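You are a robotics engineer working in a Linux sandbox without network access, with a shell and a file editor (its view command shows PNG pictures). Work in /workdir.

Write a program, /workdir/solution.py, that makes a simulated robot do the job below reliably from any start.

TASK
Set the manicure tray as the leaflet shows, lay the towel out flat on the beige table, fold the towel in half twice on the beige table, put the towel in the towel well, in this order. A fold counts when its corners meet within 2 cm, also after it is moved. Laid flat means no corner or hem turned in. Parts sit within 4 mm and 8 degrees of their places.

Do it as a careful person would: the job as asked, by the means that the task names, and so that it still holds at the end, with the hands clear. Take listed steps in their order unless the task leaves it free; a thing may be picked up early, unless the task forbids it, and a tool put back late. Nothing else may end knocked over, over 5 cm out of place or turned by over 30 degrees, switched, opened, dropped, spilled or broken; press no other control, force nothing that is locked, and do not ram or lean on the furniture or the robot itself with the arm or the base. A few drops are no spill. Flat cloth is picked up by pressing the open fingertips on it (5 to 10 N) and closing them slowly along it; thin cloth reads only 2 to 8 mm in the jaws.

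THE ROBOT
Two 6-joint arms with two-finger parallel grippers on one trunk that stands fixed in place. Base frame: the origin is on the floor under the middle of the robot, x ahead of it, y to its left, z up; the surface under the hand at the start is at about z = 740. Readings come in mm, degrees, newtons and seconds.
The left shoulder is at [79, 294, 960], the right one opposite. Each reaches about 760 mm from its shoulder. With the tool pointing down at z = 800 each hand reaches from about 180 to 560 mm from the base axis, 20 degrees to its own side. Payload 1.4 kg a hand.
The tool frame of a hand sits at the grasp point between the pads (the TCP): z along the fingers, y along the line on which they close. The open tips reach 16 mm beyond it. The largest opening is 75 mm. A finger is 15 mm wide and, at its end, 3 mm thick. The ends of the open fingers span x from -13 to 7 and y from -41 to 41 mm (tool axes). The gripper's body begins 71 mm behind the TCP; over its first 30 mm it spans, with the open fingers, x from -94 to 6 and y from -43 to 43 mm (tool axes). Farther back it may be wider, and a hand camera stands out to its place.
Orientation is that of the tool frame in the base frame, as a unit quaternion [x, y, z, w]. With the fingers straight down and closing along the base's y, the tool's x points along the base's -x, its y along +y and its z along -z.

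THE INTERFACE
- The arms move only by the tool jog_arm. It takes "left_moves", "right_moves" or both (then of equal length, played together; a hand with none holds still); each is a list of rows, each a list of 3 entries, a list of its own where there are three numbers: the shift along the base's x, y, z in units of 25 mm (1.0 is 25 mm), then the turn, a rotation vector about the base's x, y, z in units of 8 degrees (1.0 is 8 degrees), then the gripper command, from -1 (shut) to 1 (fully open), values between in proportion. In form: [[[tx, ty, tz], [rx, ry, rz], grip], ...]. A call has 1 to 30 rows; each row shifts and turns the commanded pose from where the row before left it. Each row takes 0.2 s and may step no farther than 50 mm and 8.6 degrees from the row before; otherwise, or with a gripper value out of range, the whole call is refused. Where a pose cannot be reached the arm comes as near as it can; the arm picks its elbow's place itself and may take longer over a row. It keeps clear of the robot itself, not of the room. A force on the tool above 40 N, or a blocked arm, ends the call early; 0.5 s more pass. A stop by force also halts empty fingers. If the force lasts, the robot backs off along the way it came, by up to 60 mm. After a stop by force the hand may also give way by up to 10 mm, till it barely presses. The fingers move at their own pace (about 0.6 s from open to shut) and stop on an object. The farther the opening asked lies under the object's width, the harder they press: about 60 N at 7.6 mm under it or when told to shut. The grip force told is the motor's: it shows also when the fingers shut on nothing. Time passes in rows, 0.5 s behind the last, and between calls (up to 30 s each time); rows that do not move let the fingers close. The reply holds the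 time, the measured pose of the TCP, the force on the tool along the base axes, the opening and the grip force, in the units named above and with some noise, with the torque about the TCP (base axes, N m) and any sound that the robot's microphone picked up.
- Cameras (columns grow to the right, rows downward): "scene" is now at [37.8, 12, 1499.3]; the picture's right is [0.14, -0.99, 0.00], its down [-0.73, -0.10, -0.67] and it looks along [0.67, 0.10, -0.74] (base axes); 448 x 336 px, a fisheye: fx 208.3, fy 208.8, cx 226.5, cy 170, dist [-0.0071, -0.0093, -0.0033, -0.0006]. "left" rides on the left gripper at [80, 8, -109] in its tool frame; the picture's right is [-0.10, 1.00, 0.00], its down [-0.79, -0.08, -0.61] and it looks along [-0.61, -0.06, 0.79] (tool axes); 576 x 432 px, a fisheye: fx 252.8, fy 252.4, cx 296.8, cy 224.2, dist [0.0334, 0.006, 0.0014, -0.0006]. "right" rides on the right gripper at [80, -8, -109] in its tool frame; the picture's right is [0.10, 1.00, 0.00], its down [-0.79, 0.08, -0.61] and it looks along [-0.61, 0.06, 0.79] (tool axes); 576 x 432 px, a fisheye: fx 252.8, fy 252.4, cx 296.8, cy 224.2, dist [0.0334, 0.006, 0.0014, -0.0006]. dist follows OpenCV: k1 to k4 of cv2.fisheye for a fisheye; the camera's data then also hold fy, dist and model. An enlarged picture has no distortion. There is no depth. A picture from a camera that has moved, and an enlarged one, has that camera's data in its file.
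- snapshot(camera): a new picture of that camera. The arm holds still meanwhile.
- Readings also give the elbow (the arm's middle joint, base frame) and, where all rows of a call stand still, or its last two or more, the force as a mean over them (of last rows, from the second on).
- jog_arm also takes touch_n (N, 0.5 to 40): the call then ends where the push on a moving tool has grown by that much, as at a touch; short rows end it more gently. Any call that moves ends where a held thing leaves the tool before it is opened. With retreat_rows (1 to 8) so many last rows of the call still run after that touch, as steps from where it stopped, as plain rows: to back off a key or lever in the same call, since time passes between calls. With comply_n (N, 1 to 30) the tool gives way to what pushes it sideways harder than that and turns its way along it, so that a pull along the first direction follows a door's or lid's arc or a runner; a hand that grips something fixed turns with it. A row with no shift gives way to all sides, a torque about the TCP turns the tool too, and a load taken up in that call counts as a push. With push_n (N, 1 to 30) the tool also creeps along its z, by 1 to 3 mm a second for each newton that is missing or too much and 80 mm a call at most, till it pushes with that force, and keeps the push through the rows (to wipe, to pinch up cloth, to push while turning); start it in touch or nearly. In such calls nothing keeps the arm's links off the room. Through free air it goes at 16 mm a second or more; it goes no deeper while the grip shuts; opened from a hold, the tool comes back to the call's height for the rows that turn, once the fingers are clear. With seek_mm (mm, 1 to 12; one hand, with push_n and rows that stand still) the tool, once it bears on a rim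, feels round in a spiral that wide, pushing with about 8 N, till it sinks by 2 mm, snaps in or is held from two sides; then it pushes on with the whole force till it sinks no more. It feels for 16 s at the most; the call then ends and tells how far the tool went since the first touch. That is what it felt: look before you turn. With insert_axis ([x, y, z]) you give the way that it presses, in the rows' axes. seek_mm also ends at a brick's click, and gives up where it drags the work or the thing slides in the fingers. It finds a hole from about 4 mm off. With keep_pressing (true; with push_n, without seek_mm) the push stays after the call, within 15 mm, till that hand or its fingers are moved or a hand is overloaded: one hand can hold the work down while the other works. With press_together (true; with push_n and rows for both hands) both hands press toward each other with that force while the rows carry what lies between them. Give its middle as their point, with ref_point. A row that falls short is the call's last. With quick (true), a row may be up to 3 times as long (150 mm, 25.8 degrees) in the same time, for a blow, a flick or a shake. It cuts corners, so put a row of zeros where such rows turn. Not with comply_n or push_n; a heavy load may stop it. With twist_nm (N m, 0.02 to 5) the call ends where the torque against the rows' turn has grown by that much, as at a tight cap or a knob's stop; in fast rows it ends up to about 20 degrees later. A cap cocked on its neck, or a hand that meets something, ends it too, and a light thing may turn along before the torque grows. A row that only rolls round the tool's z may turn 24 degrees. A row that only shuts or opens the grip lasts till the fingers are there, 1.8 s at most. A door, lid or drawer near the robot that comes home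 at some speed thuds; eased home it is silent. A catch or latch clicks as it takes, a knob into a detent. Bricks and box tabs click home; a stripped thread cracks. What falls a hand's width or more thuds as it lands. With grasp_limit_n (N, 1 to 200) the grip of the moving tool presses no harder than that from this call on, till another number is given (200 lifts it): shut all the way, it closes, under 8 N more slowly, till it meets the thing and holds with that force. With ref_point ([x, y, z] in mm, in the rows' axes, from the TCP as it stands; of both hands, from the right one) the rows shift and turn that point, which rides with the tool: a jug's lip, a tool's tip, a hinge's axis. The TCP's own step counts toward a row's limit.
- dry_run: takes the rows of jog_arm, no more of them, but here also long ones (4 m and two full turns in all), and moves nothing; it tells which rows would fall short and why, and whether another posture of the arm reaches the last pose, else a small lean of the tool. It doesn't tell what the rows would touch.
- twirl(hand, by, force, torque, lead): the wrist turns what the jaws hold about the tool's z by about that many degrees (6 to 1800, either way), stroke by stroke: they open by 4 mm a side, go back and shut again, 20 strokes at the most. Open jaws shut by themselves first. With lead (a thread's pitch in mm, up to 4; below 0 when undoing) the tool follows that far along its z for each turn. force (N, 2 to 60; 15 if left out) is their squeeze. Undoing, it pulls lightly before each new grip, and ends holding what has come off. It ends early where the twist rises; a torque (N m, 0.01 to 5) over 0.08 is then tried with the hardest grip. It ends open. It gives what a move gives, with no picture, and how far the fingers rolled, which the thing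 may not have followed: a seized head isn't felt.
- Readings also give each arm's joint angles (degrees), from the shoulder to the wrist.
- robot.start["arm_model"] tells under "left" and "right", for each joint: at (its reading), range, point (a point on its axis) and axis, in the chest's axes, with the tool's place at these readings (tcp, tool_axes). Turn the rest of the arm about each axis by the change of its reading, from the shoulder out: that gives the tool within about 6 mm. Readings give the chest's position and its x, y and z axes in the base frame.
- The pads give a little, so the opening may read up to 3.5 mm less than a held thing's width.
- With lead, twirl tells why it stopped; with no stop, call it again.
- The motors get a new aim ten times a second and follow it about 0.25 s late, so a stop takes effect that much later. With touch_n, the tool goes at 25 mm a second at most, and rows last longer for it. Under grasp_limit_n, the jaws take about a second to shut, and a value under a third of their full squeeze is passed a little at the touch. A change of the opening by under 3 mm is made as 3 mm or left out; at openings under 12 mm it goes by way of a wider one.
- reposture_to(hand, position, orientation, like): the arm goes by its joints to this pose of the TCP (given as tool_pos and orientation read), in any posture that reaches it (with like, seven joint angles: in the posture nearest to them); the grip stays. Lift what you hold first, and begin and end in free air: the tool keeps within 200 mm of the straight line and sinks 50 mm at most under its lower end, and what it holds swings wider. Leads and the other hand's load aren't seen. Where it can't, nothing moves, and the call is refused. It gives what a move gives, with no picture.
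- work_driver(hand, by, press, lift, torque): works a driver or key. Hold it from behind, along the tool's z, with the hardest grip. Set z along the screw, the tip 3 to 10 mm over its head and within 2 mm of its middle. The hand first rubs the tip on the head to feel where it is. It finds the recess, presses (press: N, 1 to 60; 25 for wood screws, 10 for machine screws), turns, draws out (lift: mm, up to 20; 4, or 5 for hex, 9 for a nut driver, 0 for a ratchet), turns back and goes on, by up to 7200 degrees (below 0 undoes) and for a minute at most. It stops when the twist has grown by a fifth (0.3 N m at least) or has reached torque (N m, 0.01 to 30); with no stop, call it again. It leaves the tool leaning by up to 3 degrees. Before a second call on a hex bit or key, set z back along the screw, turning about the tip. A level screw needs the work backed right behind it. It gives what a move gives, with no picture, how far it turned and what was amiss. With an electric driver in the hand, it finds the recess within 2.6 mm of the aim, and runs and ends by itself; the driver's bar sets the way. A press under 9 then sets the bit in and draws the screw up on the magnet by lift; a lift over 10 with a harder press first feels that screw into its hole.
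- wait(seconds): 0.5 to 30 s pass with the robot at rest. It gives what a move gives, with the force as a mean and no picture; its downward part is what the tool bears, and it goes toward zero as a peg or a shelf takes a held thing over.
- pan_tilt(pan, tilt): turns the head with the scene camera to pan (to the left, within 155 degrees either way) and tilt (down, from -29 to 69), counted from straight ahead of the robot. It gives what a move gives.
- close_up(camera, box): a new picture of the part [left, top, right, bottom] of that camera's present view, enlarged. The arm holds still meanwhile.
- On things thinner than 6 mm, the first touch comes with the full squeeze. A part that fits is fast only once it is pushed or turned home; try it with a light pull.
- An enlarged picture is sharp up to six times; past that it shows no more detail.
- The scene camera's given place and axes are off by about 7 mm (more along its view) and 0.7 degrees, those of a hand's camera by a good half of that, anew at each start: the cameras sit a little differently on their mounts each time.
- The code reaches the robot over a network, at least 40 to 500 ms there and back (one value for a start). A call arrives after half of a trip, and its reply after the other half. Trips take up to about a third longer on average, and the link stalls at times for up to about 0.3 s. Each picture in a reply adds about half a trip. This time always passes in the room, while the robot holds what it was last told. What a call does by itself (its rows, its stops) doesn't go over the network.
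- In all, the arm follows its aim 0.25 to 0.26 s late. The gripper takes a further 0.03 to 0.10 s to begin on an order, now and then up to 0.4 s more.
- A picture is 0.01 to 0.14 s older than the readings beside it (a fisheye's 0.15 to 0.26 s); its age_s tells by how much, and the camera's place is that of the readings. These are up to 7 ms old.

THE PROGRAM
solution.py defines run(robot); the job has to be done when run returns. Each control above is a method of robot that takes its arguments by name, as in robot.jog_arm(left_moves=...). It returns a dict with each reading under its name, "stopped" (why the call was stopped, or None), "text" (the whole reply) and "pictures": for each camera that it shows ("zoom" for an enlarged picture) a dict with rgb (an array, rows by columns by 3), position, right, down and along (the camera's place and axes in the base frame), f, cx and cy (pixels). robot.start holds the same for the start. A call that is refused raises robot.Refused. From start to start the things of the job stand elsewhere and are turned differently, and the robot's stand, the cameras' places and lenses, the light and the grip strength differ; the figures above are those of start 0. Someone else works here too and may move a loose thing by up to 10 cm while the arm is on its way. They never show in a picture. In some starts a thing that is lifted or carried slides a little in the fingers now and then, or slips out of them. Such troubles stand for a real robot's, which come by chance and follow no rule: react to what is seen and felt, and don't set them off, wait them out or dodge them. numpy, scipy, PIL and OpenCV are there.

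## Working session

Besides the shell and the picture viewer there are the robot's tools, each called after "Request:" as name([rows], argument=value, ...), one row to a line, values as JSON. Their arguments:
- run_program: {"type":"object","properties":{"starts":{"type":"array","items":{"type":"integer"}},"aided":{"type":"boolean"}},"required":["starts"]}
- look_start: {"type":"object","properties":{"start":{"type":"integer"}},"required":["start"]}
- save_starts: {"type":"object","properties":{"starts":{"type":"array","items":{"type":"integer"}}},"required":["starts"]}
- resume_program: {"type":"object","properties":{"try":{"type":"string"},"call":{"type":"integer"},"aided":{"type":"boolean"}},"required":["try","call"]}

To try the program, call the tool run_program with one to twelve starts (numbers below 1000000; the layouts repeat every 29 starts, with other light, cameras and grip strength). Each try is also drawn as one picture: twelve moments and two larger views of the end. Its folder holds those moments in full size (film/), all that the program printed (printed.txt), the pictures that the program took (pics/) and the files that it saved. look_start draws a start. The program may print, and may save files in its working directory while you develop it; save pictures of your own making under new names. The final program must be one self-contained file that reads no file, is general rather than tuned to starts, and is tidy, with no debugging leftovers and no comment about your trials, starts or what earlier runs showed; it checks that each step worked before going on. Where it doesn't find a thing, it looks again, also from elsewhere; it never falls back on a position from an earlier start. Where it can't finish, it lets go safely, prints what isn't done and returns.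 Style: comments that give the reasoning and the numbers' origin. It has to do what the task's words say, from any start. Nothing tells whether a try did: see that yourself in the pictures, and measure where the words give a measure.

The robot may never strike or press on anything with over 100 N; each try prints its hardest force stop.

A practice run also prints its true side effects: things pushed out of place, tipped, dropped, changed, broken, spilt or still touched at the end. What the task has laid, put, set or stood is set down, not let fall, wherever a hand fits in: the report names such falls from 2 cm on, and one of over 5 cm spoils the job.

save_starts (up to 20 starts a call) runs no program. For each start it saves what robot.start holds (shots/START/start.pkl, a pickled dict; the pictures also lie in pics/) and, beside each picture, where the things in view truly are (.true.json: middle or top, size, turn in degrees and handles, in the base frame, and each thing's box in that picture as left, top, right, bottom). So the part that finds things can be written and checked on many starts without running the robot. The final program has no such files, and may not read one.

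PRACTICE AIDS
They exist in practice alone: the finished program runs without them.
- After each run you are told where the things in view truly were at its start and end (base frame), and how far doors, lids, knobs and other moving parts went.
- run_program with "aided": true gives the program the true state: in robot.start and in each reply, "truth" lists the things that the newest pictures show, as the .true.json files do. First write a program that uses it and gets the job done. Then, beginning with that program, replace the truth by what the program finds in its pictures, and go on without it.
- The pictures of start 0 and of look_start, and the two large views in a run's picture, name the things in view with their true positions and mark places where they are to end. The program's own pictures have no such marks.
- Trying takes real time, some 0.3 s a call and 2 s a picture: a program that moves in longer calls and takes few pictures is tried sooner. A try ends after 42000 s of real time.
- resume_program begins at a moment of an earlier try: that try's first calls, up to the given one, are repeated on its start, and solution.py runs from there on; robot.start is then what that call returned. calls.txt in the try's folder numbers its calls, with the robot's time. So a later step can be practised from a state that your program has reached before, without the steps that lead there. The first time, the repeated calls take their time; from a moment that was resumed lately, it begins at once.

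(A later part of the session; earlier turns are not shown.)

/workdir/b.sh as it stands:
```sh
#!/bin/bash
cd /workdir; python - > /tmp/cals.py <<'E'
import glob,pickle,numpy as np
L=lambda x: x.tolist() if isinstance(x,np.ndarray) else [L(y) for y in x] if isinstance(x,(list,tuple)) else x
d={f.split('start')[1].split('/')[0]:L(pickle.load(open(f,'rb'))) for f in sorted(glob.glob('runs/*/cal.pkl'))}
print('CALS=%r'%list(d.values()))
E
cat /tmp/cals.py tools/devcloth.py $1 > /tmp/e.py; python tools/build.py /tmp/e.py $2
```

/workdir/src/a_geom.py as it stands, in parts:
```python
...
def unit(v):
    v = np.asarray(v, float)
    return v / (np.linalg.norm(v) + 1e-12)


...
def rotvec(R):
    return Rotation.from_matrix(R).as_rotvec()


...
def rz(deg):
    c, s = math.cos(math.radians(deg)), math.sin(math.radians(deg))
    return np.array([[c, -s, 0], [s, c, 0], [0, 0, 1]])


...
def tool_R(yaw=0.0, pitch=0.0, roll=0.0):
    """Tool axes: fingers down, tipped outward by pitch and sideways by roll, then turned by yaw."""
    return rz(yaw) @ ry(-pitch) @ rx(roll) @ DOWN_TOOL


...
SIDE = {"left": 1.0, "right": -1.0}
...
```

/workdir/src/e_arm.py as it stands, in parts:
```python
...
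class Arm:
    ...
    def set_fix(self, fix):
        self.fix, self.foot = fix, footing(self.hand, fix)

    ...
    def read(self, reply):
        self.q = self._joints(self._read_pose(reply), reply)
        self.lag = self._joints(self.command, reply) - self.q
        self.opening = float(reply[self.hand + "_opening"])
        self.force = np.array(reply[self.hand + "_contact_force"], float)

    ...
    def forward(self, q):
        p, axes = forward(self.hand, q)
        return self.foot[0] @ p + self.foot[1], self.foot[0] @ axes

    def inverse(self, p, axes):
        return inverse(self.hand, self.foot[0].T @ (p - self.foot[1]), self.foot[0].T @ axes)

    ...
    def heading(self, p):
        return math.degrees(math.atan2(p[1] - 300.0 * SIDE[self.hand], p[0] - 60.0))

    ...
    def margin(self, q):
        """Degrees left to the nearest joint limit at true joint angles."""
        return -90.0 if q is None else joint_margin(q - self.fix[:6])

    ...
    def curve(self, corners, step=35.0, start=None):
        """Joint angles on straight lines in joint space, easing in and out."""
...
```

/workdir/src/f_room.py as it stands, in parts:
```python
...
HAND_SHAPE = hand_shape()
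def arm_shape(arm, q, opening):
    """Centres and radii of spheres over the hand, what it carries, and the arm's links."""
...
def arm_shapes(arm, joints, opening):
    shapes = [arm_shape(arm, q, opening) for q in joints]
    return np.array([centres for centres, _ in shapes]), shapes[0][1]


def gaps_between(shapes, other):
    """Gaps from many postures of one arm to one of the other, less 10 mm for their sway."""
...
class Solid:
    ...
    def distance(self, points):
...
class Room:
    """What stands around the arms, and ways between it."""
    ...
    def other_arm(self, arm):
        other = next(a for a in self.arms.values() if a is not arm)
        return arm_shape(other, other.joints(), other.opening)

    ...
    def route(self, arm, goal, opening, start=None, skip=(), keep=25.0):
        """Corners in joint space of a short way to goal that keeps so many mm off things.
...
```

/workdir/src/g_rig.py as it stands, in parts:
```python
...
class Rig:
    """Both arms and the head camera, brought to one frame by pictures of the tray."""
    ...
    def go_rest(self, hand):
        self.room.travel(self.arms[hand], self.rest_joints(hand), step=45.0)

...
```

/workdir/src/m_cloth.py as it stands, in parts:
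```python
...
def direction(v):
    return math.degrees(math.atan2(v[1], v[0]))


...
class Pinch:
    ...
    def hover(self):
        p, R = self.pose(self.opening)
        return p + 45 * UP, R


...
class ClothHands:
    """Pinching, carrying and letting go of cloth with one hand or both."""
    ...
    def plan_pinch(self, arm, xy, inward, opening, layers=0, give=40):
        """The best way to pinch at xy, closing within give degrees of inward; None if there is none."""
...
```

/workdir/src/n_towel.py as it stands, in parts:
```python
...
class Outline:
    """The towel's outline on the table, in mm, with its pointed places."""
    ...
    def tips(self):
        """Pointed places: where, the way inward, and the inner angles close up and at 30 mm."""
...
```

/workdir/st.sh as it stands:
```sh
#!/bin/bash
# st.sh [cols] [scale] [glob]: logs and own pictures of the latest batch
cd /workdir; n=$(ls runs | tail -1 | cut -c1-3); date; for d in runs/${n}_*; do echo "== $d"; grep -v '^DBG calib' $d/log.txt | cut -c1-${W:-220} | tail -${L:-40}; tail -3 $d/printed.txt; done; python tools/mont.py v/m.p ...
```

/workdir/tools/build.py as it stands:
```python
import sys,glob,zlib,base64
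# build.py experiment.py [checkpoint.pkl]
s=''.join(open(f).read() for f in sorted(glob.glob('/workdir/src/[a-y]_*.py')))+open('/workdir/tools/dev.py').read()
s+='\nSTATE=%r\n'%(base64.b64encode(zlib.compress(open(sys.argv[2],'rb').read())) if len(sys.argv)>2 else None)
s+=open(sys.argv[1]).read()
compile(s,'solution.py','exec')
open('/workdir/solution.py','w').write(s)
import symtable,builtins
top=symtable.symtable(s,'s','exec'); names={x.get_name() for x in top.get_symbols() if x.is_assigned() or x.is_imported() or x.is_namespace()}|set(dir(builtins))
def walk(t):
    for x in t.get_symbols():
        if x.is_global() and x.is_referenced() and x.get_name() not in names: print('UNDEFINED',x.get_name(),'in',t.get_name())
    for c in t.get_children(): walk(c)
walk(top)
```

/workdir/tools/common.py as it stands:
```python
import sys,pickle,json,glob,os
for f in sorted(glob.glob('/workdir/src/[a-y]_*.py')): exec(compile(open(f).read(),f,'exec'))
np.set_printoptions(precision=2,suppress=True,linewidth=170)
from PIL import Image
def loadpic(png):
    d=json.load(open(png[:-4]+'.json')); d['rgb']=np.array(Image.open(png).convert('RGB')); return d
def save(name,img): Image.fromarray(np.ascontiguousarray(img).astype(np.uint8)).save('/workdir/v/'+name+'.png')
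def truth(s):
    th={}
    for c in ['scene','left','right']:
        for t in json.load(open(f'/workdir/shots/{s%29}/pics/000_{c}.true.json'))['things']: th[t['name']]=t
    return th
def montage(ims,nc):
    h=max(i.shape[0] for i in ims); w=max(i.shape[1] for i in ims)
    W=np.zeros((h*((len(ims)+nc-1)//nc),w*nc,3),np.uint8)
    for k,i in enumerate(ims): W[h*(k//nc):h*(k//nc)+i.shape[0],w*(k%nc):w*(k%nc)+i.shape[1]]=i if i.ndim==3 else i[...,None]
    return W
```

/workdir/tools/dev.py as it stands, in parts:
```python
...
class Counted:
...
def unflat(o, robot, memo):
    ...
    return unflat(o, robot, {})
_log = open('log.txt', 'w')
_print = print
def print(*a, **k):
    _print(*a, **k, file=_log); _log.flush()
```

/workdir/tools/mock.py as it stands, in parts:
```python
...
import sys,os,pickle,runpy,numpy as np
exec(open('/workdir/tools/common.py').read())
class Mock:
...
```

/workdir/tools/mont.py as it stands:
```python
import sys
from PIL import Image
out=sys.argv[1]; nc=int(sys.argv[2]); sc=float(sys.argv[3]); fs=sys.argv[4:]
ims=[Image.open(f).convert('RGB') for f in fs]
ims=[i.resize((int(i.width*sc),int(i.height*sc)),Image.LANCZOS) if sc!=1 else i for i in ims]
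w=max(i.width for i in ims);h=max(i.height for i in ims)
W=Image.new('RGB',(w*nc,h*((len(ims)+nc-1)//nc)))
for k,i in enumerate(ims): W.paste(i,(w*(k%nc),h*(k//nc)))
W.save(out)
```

```bash
cd /workdir && L=50 W=170 ./st.sh 9 0.6 | grep -v '^CK'
```

```text
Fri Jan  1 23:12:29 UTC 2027
== runs/023_start0
home [252.  164.3] 220.0 518.0
variant 46 58
heap call 9 t 11 [[505, 284, 744], [421, 230, 743], [256, 173, 750], [459, 294, 762]] open 0.28 top 810.0 sides [100 174 236  50] area 247
 pinch left [283.4 182.4] L 0 op 46 cost 0 yaw 19 tilt 0 -> 5.2 [ 0.6  1.  10.5]
kite call 22 t 52 [[614, 353, 743], [565, 237, 743], [250, 180, 750], [434, 291, 746]] open 0.5 top 773.0 sides [125 320 215 190] area 418
 TROUBLE the arm stopped: row 6 (row 6: the arm would meet the robot's body; short by 12.0 mm and 2.0 degrees)
end call 36 t 80 [[614, 353, 743], [565, 237, 743], [252, 177, 749], [434, 291, 746]] open 0.5 top 773.0 sides [125 318 214 190] area 417
== runs/023_start2
home [240.  145.8] 186.0 436.0
variant 46 58
heap call 9 t 13 [[465, 215, 745], [364, 184, 743], [189, 192, 755], [416, 223, 757]] open 0.28 top 811.0 sides [105 175 229  50] area 237
 pinch left [217.  187.6] L 0 op 46 cost 2 yaw -9 tilt 10 -> 5.7 [ 0.5 -1.1  9.6]
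kite call 22 t 59 [[554, 281, 743], [565, 215, 743], [240, 163, 752], [434, 275, 746]] open 0.41 top 786.0 sides [ 66 328 224 120] area 354
 pinch right [264.3 178.5] L 0 op 46 cost 10 yaw 53 tilt 20 -> 4.7 [1.4 2.6 9. ]
 pinch left [525.5 275.4] L 0 op 52 cost 0 yaw 12 tilt 0 -> 5.2 [5.  0.1 8. ]
peaks call 38 t 118 [[622, 282, 745], [538, 95, 744], [252, 145, 762], [308, 368, 751]] open 0.76 top 779.0 sides [205 290 230 326] area 424
 TROUBLE no clear way for the left arm
end call 44 t 132 [[622, 282, 745], [539, 95, 744], [254, 143, 743], [308, 368, 751]] open 0.78 top 776.0 sides [205 288 231 326] area 662
== runs/023_start21
  File "solution.py", line 434, in drive
    raise Trouble("the arm stopped: %s" % why)
<run_path>.Trouble: the arm stopped: row 4 (row 4: the arm would meet the robot's body; short by 5.0 mm and 5.0 degrees)
== runs/023_start25
home [304.  179.1] 272.0 472.0
variant 38 52
heap call 9 t 12 [[619, 299, 744], [532, 251, 743], [360, 204, 747], [575, 312, 763]] open 0.29 top 808.0 sides [ 99 177 240  50] area 266
 pinch left [387.9 212.4] L 0 op 46 cost 0 yaw 15 tilt 0 -> 4.0 [1.4 0.2 8.3]
kite call 22 t 57 [[612, 273, 743], [630, 250, 743], [316, 184, 745], [457, 278, 743]] open 0.48 top 789.0 sides [ 29 320 169 156] area 441
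 pinch right [335.5 204.6] L 0 op 46 cost 11 yaw 47 tilt 30 -> 4.3 [-1.5 -3.7  8.4]
 pinch left [583.3 278.1] L 0 op 52 cost 5 yaw -8 tilt 20 -> 9.6 [-1.8  1.1  7.8]
peaks call 38 t 110 [[650, 203, 744], [620, 136, 744], [307, 200, 777], [430, 358, 748]] open 0.53 top 792.0 sides [ 73 320 201 268] area 356
 pinch left [451.1 322.9] L 1 op 52 cost 4 yaw 42 tilt 10 -> 3.8 [2.1 1.8 6.8]
far 264.2941392396525
 TROUBLE no clear way for the left arm
end call 59 t 174 [[593, 430, 745], [553, 181, 745], [277, 227, 743], [363, 414, 743]] open 0.79 top 768.0 sides [252 279 206 230] area 679
== runs/023_start27
home [292. 298.] 260.0 580.0
variant 46 58
heap call 87 t 120 [[610, 368, 744], [534, 302, 743], [390, 215, 754], [555, 361, 743]] open 0.26 top 814.0 sides [100 168 220  55] area 242
 pinch left [528.  292.5] L 0 op 56 cost 3 yaw -10 tilt 0 -> 19.4 [-1.6 -0.4 11.7]
moved call 98 t 149 [[623, 446, 743], [534, 340, 743], [455, 309, 744], [564, 453, 743]] open 0.26 top 814.0 sides [138  85 180  59] area 236
 pinch left [469.7 333.9] L 0 op 46 cost 0 yaw 60 tilt 0 -> 7.2 [-2.8 -0.1  7.5]
kite call 110 t 188 [[496, 480, 743], [559, 427, 743], [310, 295, 746], [370, 438, 743]] open 0.44 top 791.0 sides [ 82 281 155 132] area 382
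 pinch right [323.6 320.1] L 0 op 46 cost 36 yaw 63 tilt 50 -> 5.3 [-1.5 -1.9  8.7]
 pinch left [526.5 480.7] L 0 op 52 cost 1 yaw 0 tilt 10 -> 0.0 [0.1 1.  7.9]
 pinch left [526.5 480.7] L 0 op 52 cost 1 yaw 0 tilt 10 -> 0.0 [ 1.6 -0.6  6.7]
 TROUBLE pinch failed
end call 136 t 253 [[497, 480, 743], [557, 409, 746], [318, 293, 763], [370, 438, 743]] open 0.44 top 792.0 sides [ 93 266 155 133] area 384
== runs/023_start7
home [240.  243.8] 208.0 522.0
variant 46 58
heap call 9 t 13 [[592, 303, 744], [511, 242, 743], [362, 162, 763], [540, 309, 751]] open 0.23 top 811.0 sides [101 169 230  52] area 210
 TROUBLE the arm stopped: stopped in row 10 (left hand): the held thing left the tool; the commanded pose is now the measured one
end call 21 t 38 [[598, 296, 744], [517, 241, 743], [362, 162, 764], [544, 300, 745]] open 0.25 top 810.0 sides [ 97 174 228  54] area 222
```

View /workdir/v/m.png

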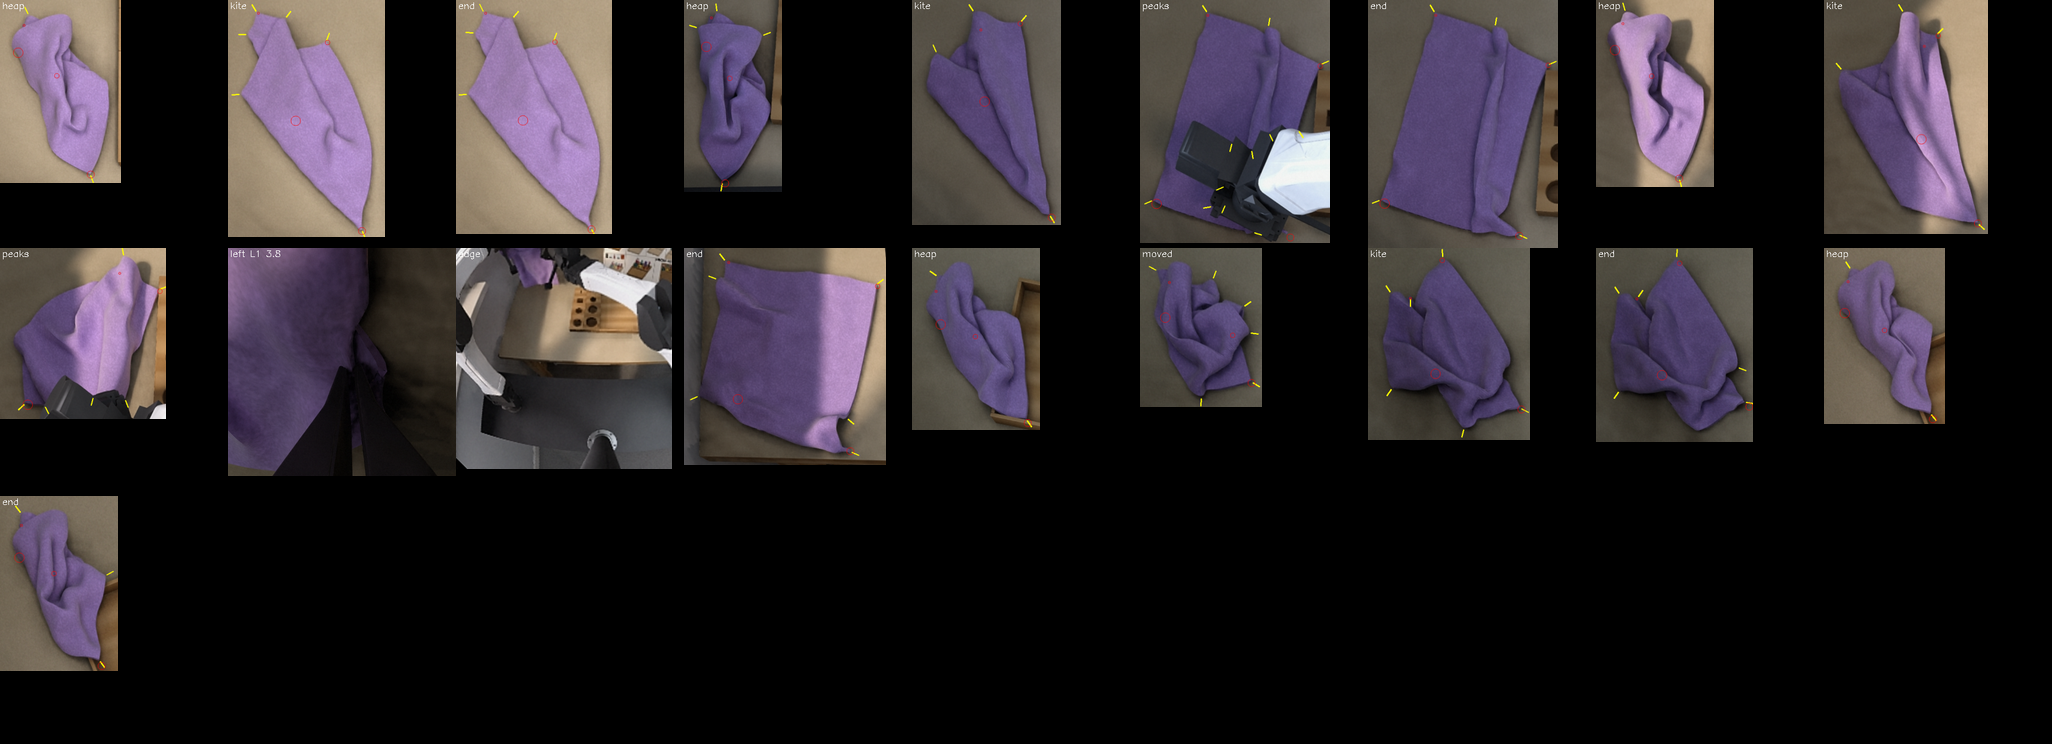

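```bash
cd /workdir && cat > tools/ck.py <<'E'
exec(open('/workdir/tools/common.py').read())
_d=open('/workdir/tools/dev.py').read(); exec(_d[:_d.index('_log = open')])
def ck(path):
    n,o=pickle.load(open(path,'rb')); return unflat(o,None,{})
def blockers(rig,arm,q,op=50,lim=45):
    c,r=arm_shape(arm,q,op); out={n:(round((s.distance(c)-r).min()),int((s.distance(c)-r).argmin())) for n,s in rig.room.solids.items() if (s.distance(c)-r).min()<lim}
    g=gaps_between((c[None],r),rig.room.other_arm(arm))[0]
    if g<lim: out['arm']=round(g)
    return out
E
cat > /tmp/t.py <<'E'
exec(open('/workdir/tools/ck.py').read())
rig=ck('runs/023_start0/ck_kite.pkl'); H=ClothHands(rig); b=rig.arms['right']; a=rig.arms['left']
rgb,low,pts,c=pickle.load(open('runs/023_start0/t02.pkl','rb')); o=Outline(pts)
d=min(o.tips(),key=lambda t:np.linalg.norm(t[0]-c[2][:2]))[1]
p=H.plan_pinch(b,c[2][:2]+28*d,np.array([-d[1],d[0]]),46); print(direction(p.R[:,1])-90,p.cost,p.R[:,2])
way=rig.room.route(b,b.inverse(*p.hover()),75); print(way)
for q in b.curve(way)[::2]:
    cc,r=arm_shape(b,q,50); print(q.round(),b.forward(q)[0].round(),blockers(rig,b,q), 'cam',cc[len(HAND_SHAPE)-1].round())
print(len(HAND_SHAPE))
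rig=ck('runs/023_start2/ck_peaks.pkl'); H=ClothHands(rig); b=rig.arms['right']; a=rig.arms['left']
rgb,low,pts,c=pickle.load(open('runs/023_start2/t03.pkl','rb'))
e=unit(c[3][:2]-c[2][:2]); n=np.array([e[1],-e[0]])
p=H.plan_pinch(a,c[3][:2]+46*n-15*e,n,58,1,30); print(direction(p.R[:,1])-90,p.cost,p.R[:,2]); g=a.inverse(*p.hover())
for q in a.curve([g])[::2]: print(q.round(),a.forward(q)[0].round(),blockers(rig,a,q))
E
python /tmp/t.py; sed -n 22,30p runs/023_start0/calls.txt
```

```text
-176.14981043489792 10.7937919846781 [ 0.  0. -1.]
[array([ 70.6,  70.2, -55.4, -14.3,   1. , 113.3])]
[  1. -44.   4. -34.   1.   2.] [ 262. -299. 1243.] {} cam [ 123. -296. 1189.]
[  3. -40.   2. -34.   1.   6.] [ 276. -292. 1241.] {} cam [ 135. -302. 1192.]
[  6. -36.   0. -33.   1.  10.] [ 293. -283. 1238.] {} cam [ 152. -306. 1197.]
[  9. -30.  -3. -32.   1.  15.] [ 314. -270. 1233.] {} cam [ 174. -310. 1201.]
[ 13. -23.  -6. -31.   1.  22.] [ 339. -249. 1223.] {} cam [ 204. -309. 1206.]
[ 18. -15. -11. -29.   1.  30.] [ 368. -219. 1209.] {} cam [ 243. -301. 1208.]
[ 24.  -6. -16. -28.   1.  39.] [ 395. -179. 1187.] {} cam [ 289. -281. 1207.]
[ 30.   4. -21. -26.   1.  49.] [ 418. -127. 1157.] {} cam [ 338. -246. 1199.]
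[ 37.  15. -26. -24.   1.  59.] [ 431.  -68. 1117.] {} cam [ 384. -194. 1183.]
[ 43.  25. -32. -22.   1.  69.] [ 431.   -7. 1071.] {} cam [ 418. -129. 1156.]
[ 49.  35. -37. -20.   1.  79.] [ 418.   49. 1022.] {} cam [ 437.  -60. 1122.]
[ 54.  44. -42. -19.   1.  88.] [396.  96. 972.] {} cam [ 440.    7. 1083.]
[ 59.  51. -46. -18.   1.  95.] [370. 131. 927.] {} cam [ 432.   63. 1044.]
[ 63.  57. -49. -17.   1. 101.] [343. 156. 888.] {} cam [ 418.  109. 1008.]
[ 66.  62. -51. -16.   1. 106.] [319. 173. 855.] {} cam [401. 143. 976.]
[ 68.  67. -54. -15.   1. 110.] [298. 184. 828.] {} cam [384. 169. 949.]
[ 71.  70. -55. -14.   1. 113.] [279. 192. 804.] {'beam': (31, 130), 'mast': (41, 230)} cam [367. 190. 924.]
225
-94.09351210487763 15.06991571401321 [ 0.   0.2 -1. ]
[ -1. -45.   6. -35.   1.  -2.] [ 263.  302. 1241.] {}
[ -1. -42.   8. -36.   2.  -6.] [ 283.  306. 1222.] {}
[ -1. -38.  11. -38.   2. -12.] [ 307.  310. 1195.] {}
[ -2. -32.  15. -41.   3. -20.] [ 335.  316. 1156.] {}
[ -2. -26.  20. -44.   4. -30.] [ 360.  323. 1105.] {}
[ -3. -19.  26. -48.   5. -42.] [ 378.  330. 1043.] {'wall': (42, 224), 'sill': (40, 223)}
[ -3. -11.  32. -52.   6. -53.] [383. 336. 980.] {'wall': (28, 224), 'sill': (3, 223)}
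[ -4.  -4.  37. -56.   8. -64.] [376. 341. 922.] {'wall': (19, 224), 'sill': (-25, 223), 'arm': 31}
[ -4.   2.  42. -59.   8. -73.] [362. 345. 876.] {'wall': (15, 224), 'sill': (-30, 224), 'arm': 28}
[ -4.   6.  45. -61.   9. -80.] [346. 347. 843.] {'wall': (14, 224), 'sill': (-4, 224), 'arm': 19}
[ -4.  10.  48. -63.  10. -85.] [332. 349. 821.] {'wall': (14, 224), 'sill': (15, 224), 'arm': 9}
[ -5.  12.  50. -64.  10. -89.] [320. 351. 804.] {'wall': (13, 223), 'sill': (31, 224), 'arm': 10}
22 53.2 s close_up
23 57.8 s jog_arm
24 62.2 s jog_arm
25 63.8 s jog_arm
26 64.8 s jog_arm
27 65.8 s jog_arm
28 67.6 s jog_arm
29 68.4 s reposture_to
30 69.4 s jog_arm
```

```bash
cd /workdir && cat > exp15.py <<'E'
def run(robot):
    robot=Counted(robot); rig=Rig(robot)
    for h in SIDE: rig.go_rest(h)
    rng=np.random.default_rng(1); data=[]
    for hand,arm in rig.arms.items():
        arm.set_fix(np.zeros(29)); n=0
        while n<(420 if hand=='right' else 160):
            mode=rng.integers(3)
            if mode==0: p=np.array([rng.uniform(190,310),rng.uniform(-100,480)*(1 if hand=='left' else -1),rng.uniform(750,900)])
            elif mode==1: p=np.array([rng.uniform(200,380),rng.uniform(50,420)*(-1 if hand=='left' else 1),rng.uniform(750,1100)])
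            else: p=np.array([rng.uniform(170,330),rng.uniform(-350,350),rng.uniform(800,1200)])
            R=tool_R(arm.heading(p),rng.uniform(-25,80),rng.uniform(-30,30))@rz(rng.uniform(-115,115)); q=inverse(hand,p,R)
            if arm.margin(q)<4: continue
            sh=arm_shapes(arm,[q],50.); g=min((s.distance(sh[0][0])-sh[1]).min() for s in rig.room.solids.values())
            if not -25<g<55 or (sh[0][0,:,2]-sh[1]).min()<735 or gaps_between(sh,rig.room.other_arm(arm))[0]<60: continue
            via=np.array([q[0]*.6,-5,-10,-20,0,q[5]*.5]); via2=q+[-8*np.sign(q[0]),0,-12,0,0,0]
            poses=[arm.command,forward(hand,(via+arm.q)/2),forward(hand,via),forward(hand,(via+via2)/2),forward(hand,via2),(p,R)]
            rows=[[((y[0]-x[0])/25).tolist(),(np.degrees(rotvec(y[1]@x[1].T))/8).tolist(),0.33] for x,y in zip(poses[:-1],poses[1:])]
            try: r=robot.dry_run(**{hand+'_moves':rows})
            except robot.Refused as e: print('refused',e); n+=1; continue
            data.append((hand,q,g,r['text'])); n+=1
    pickle.dump(data,open('dry.pkl','wb'))
E
./b.sh exp15.py
```

```text
(no output)
```

Request:
run_program(starts=[0], aided=true)

```text
start 0: the program ran to its end; ended at 55 s after 582 calls; force stops 0; side effects: none; picture: runs/024_start0/film.png
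truly, at the start (base frame, mm): manicure tray middle [425.0, 16.0, 752.0], turned -89.0 degrees; hand lotion bottle middle [605.0, -326.0, 768.0], turned -117.0 degrees; cleanser bottle middle [430.0, -504.0, 782.0], turned 74.0 degrees; shine block middle [542.0, -382.0, 782.0], turned 152.0 degrees; salon file middle [522.0, -215.0, 805.0], turned -90.0 degrees; soaking cup middle [308.0, -430.0, 761.0], turned -95.0 degrees; cuticle cream jar middle [244.0, -225.0, 766.0], turned -176.0 degrees; dappen pot middle [470.0, -406.0, 758.0], turned 161.0 degrees; cuticle pusher middle [375.0, -295.0, 806.0], turned -90.0 degrees; towel middle [410.0, 228.0, 764.0], its own corners [[500.0, 294.0, 744.0], [417.0, 238.0, 743.0], [254.0, 177.0, 750.0], [454.0, 303.0, 762.0]], 28% lying open; beige table top [627.0, -390.0, 740.0], turned -90.0 degrees; towel well top [363.0, 15.0, 746.0], turned -89.0 degrees; manicure board middle [410.0, -255.0, 754.0], turned -90.0 degrees
truly, at the end (base frame, mm): manicure tray middle [425.0, 16.0, 752.0], turned -89.0 degrees; hand lotion bottle middle [605.0, -326.0, 768.0], turned -117.0 degrees; cleanser bottle middle [430.0, -504.0, 782.0], turned 74.0 degrees; shine block middle [542.0, -382.0, 782.0], turned 152.0 degrees; salon file middle [522.0, -215.0, 805.0], turned -90.0 degrees; soaking cup middle [308.0, -430.0, 761.0], turned -95.0 degrees; cuticle cream jar middle [244.0, -225.0, 766.0], turned -176.0 degrees; dappen pot middle [470.0, -406.0, 758.0], turned 161.0 degrees; cuticle pusher middle [375.0, -295.0, 806.0], turned -90.0 degrees; towel middle [410.0, 228.0, 764.0], its own corners [[500.0, 294.0, 744.0], [417.0, 238.0, 743.0], [254.0, 177.0, 750.0], [454.0, 303.0, 762.0]], 28% lying open; beige table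 top [627.0, -390.0, 740.0], turned -90.0 degrees; towel well top [363.0, 15.0, 746.0], turned -89.0 degrees
```

```bash
cd /workdir; head -3 runs/024_start0/log.txt; python - <<'E'
import pickle,re,collections
d=pickle.load(open('runs/024_start0/dry.pkl','rb')); print(len(d))
c=collections.Counter(re.sub(r'-?\d+(\.\d+)?','#',t) for *_,t in d)
for k,v in c.most_common(8): print(v,k[:420])
E
```

```text
580
426 every row is in reach
79 right hand would fall short: row # (row #: the arm would meet the robot's body; short by # mm and # degrees; no clear posture reaches the last pose from here; it does with the tool turned by [#, #, #] degrees about the base axes)
32 left hand would fall short: row # (row #: the arm would meet the robot's body; short by # mm and # degrees; no clear posture reaches the last pose from here; it does with the tool turned by [#, #, #] degrees about the base axes)
29 right hand would fall short: row # (row #: the arm would meet the robot's body; short by # mm and # degrees; no clear posture reaches the last pose from here)
9 left hand would fall short: row # (row #: the arm would meet the robot's body; short by # mm and # degrees; no clear posture reaches the last pose from here)
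2 left hand would fall short: row #, # (row #: the arm would meet the robot's body; short by # mm and # degrees; no clear posture reaches the last pose from here; it does with the tool turned by [#, #, #] degrees about the base axes)
1 left hand would fall short: row # (row #: the arm would meet the other arm; short by # mm and # degrees; no clear posture reaches the last pose from here; it does with the tool turned by [#, #, #] degrees about the base axes)
1 right hand would fall short: row #, # (row #: the arm would meet the robot's body; short by # mm and # degrees; no clear posture reaches the last pose from here; it does with the tool turned by [#, #, #] degrees about the base axes)
```

```bash
cd /workdir && cat > /tmp/t.py <<'E'
exec(open('/workdir/tools/ck.py').read())
import re
d=pickle.load(open('runs/024_start0/dry.pkl','rb'))
rig=ck('runs/023_start0/ck_kite.pkl')
for a in rig.arms.values(): a.set_fix(np.zeros(29))
S={n:s for n,s in Room(rig.arms).solids.items()}
def part(k): return 'finger' if k<200 else 'rail' if k<216 else 'motor' if k<220 else 'cam' if k<225 else ['w35','w62','joint','j45','upper','elbow','f2','f4','f6','f8'][k-225]
import collections
G=collections.defaultdict(list)
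for hand,q,g,t in d:
    if 'other arm' in t or ('short' in t and 'row 5' not in t): continue
    c,r=arm_shape(rig.arms[hand],q,50.); D={n:s.distance(c)-r for n,s in S.items()}; n=min(D,key=lambda n:D[n].min()); k=D[n].argmin()
    G[(n.split()[-1],part(k))].append((round(D[n].min()),'short' in t,c[k].round()))
for k,v in sorted(G.items()):
    print(k,'hit',sorted(g for g,h,_ in v if h)[-14:],'free',sorted(g for g,h,_ in v if not h)[:14],len(v))
E
python /tmp/t.py
```

```text
('beam', 'cam') hit [-4, -3, -2, -2, -2, 1, 1, 3, 3, 4, 5, 8, 9, 22] free [-3, 3, 4, 6, 7, 10, 11, 11, 13, 13, 13, 14, 14, 15] 123
('beam', 'finger') hit [9, 10, 10, 10, 11, 12, 13, 14, 15, 16, 16, 17, 17, 18] free [15, 17, 17, 18, 19, 20, 20, 21, 21, 21, 22, 23, 23, 23] 193
('beam', 'joint') hit [] free [47] 1
('beam', 'motor') hit [-16, -12, 0] free [13, 23, 24, 29, 30] 8
('beam', 'rail') hit [-25, -21, -17, -5, 10] free [37] 6
('foot', 'cam') hit [-18, -17, -16, -15, -15, -13, -12, -9, -7, -2, -1, -1, 3, 34] free [-6, 1, 5, 6, 8, 10, 10, 11, 11, 12, 12, 13, 14, 14] 75
('foot', 'f6') hit [] free [40, 43] 2
('foot', 'f8') hit [] free [21, 25, 29, 42, 44, 50, 52, 54] 8
('foot', 'finger') hit [-23, 12] free [22, 24, 31, 32, 33, 39, 48] 9
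('foot', 'joint') hit [] free [15, 16, 21, 26, 28, 30, 35, 35, 36, 37, 41, 43, 45, 48] 15
('foot', 'motor') hit [] free [2, 21, 44] 3
('foot', 'upper') hit [] free [49, 49, 50, 50, 50, 51, 51, 52] 8
('mast', 'cam') hit [-23, 4, 7] free [-3, 0, 3, 7, 8, 14, 15, 17, 23, 26, 30, 33, 35, 40] 27
('mast', 'elbow') hit [] free [0, 18, 27, 40, 44, 52, 53] 7
('mast', 'f2') hit [-5, 10, 13] free [11, 14, 20, 21, 24, 25, 35, 39, 44, 49, 51, 53] 15
('mast', 'f4') hit [-9] free [1, 17, 44, 48, 52, 54, 55] 8
('mast', 'f6') hit [] free [-17, 9, 14, 16, 23, 24, 29, 33, 38, 41, 43, 44, 46, 48] 15
('mast', 'f8') hit [-6] free [-8, -3, -1, 2, 11, 19, 28, 48, 53] 10
('mast', 'finger') hit [] free [-2, 8, 31, 38, 41, 47, 55] 7
('mast', 'joint') hit [-9] free [-23, 0, 12, 16, 24, 31, 34, 35, 37, 39, 41, 45, 45, 53] 16
('mast', 'motor') hit [] free [52] 1
('mast', 'w35') hit [] free [-8, 15, 16, 40] 4
('mast', 'w62') hit [-23] free [-10, 2, 6, 9, 12, 12, 13, 23, 25, 40, 40, 48, 54] 14
```

```bash
cd /workdir && ls runs/023_start25/film/ && python tools/mont.py v/m.png 4 0.6 $(ls runs/023_start25/film/*.png | sed -n '5,12p')
```

```text
00_0s.png
01_9s.png
02_33s.png
03_49s.png
04_58s.png
05_80s.png
06_95s.png
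07_110s.png
08_131s.png
09_141s.png
10_175s.png
11_176s.png
```

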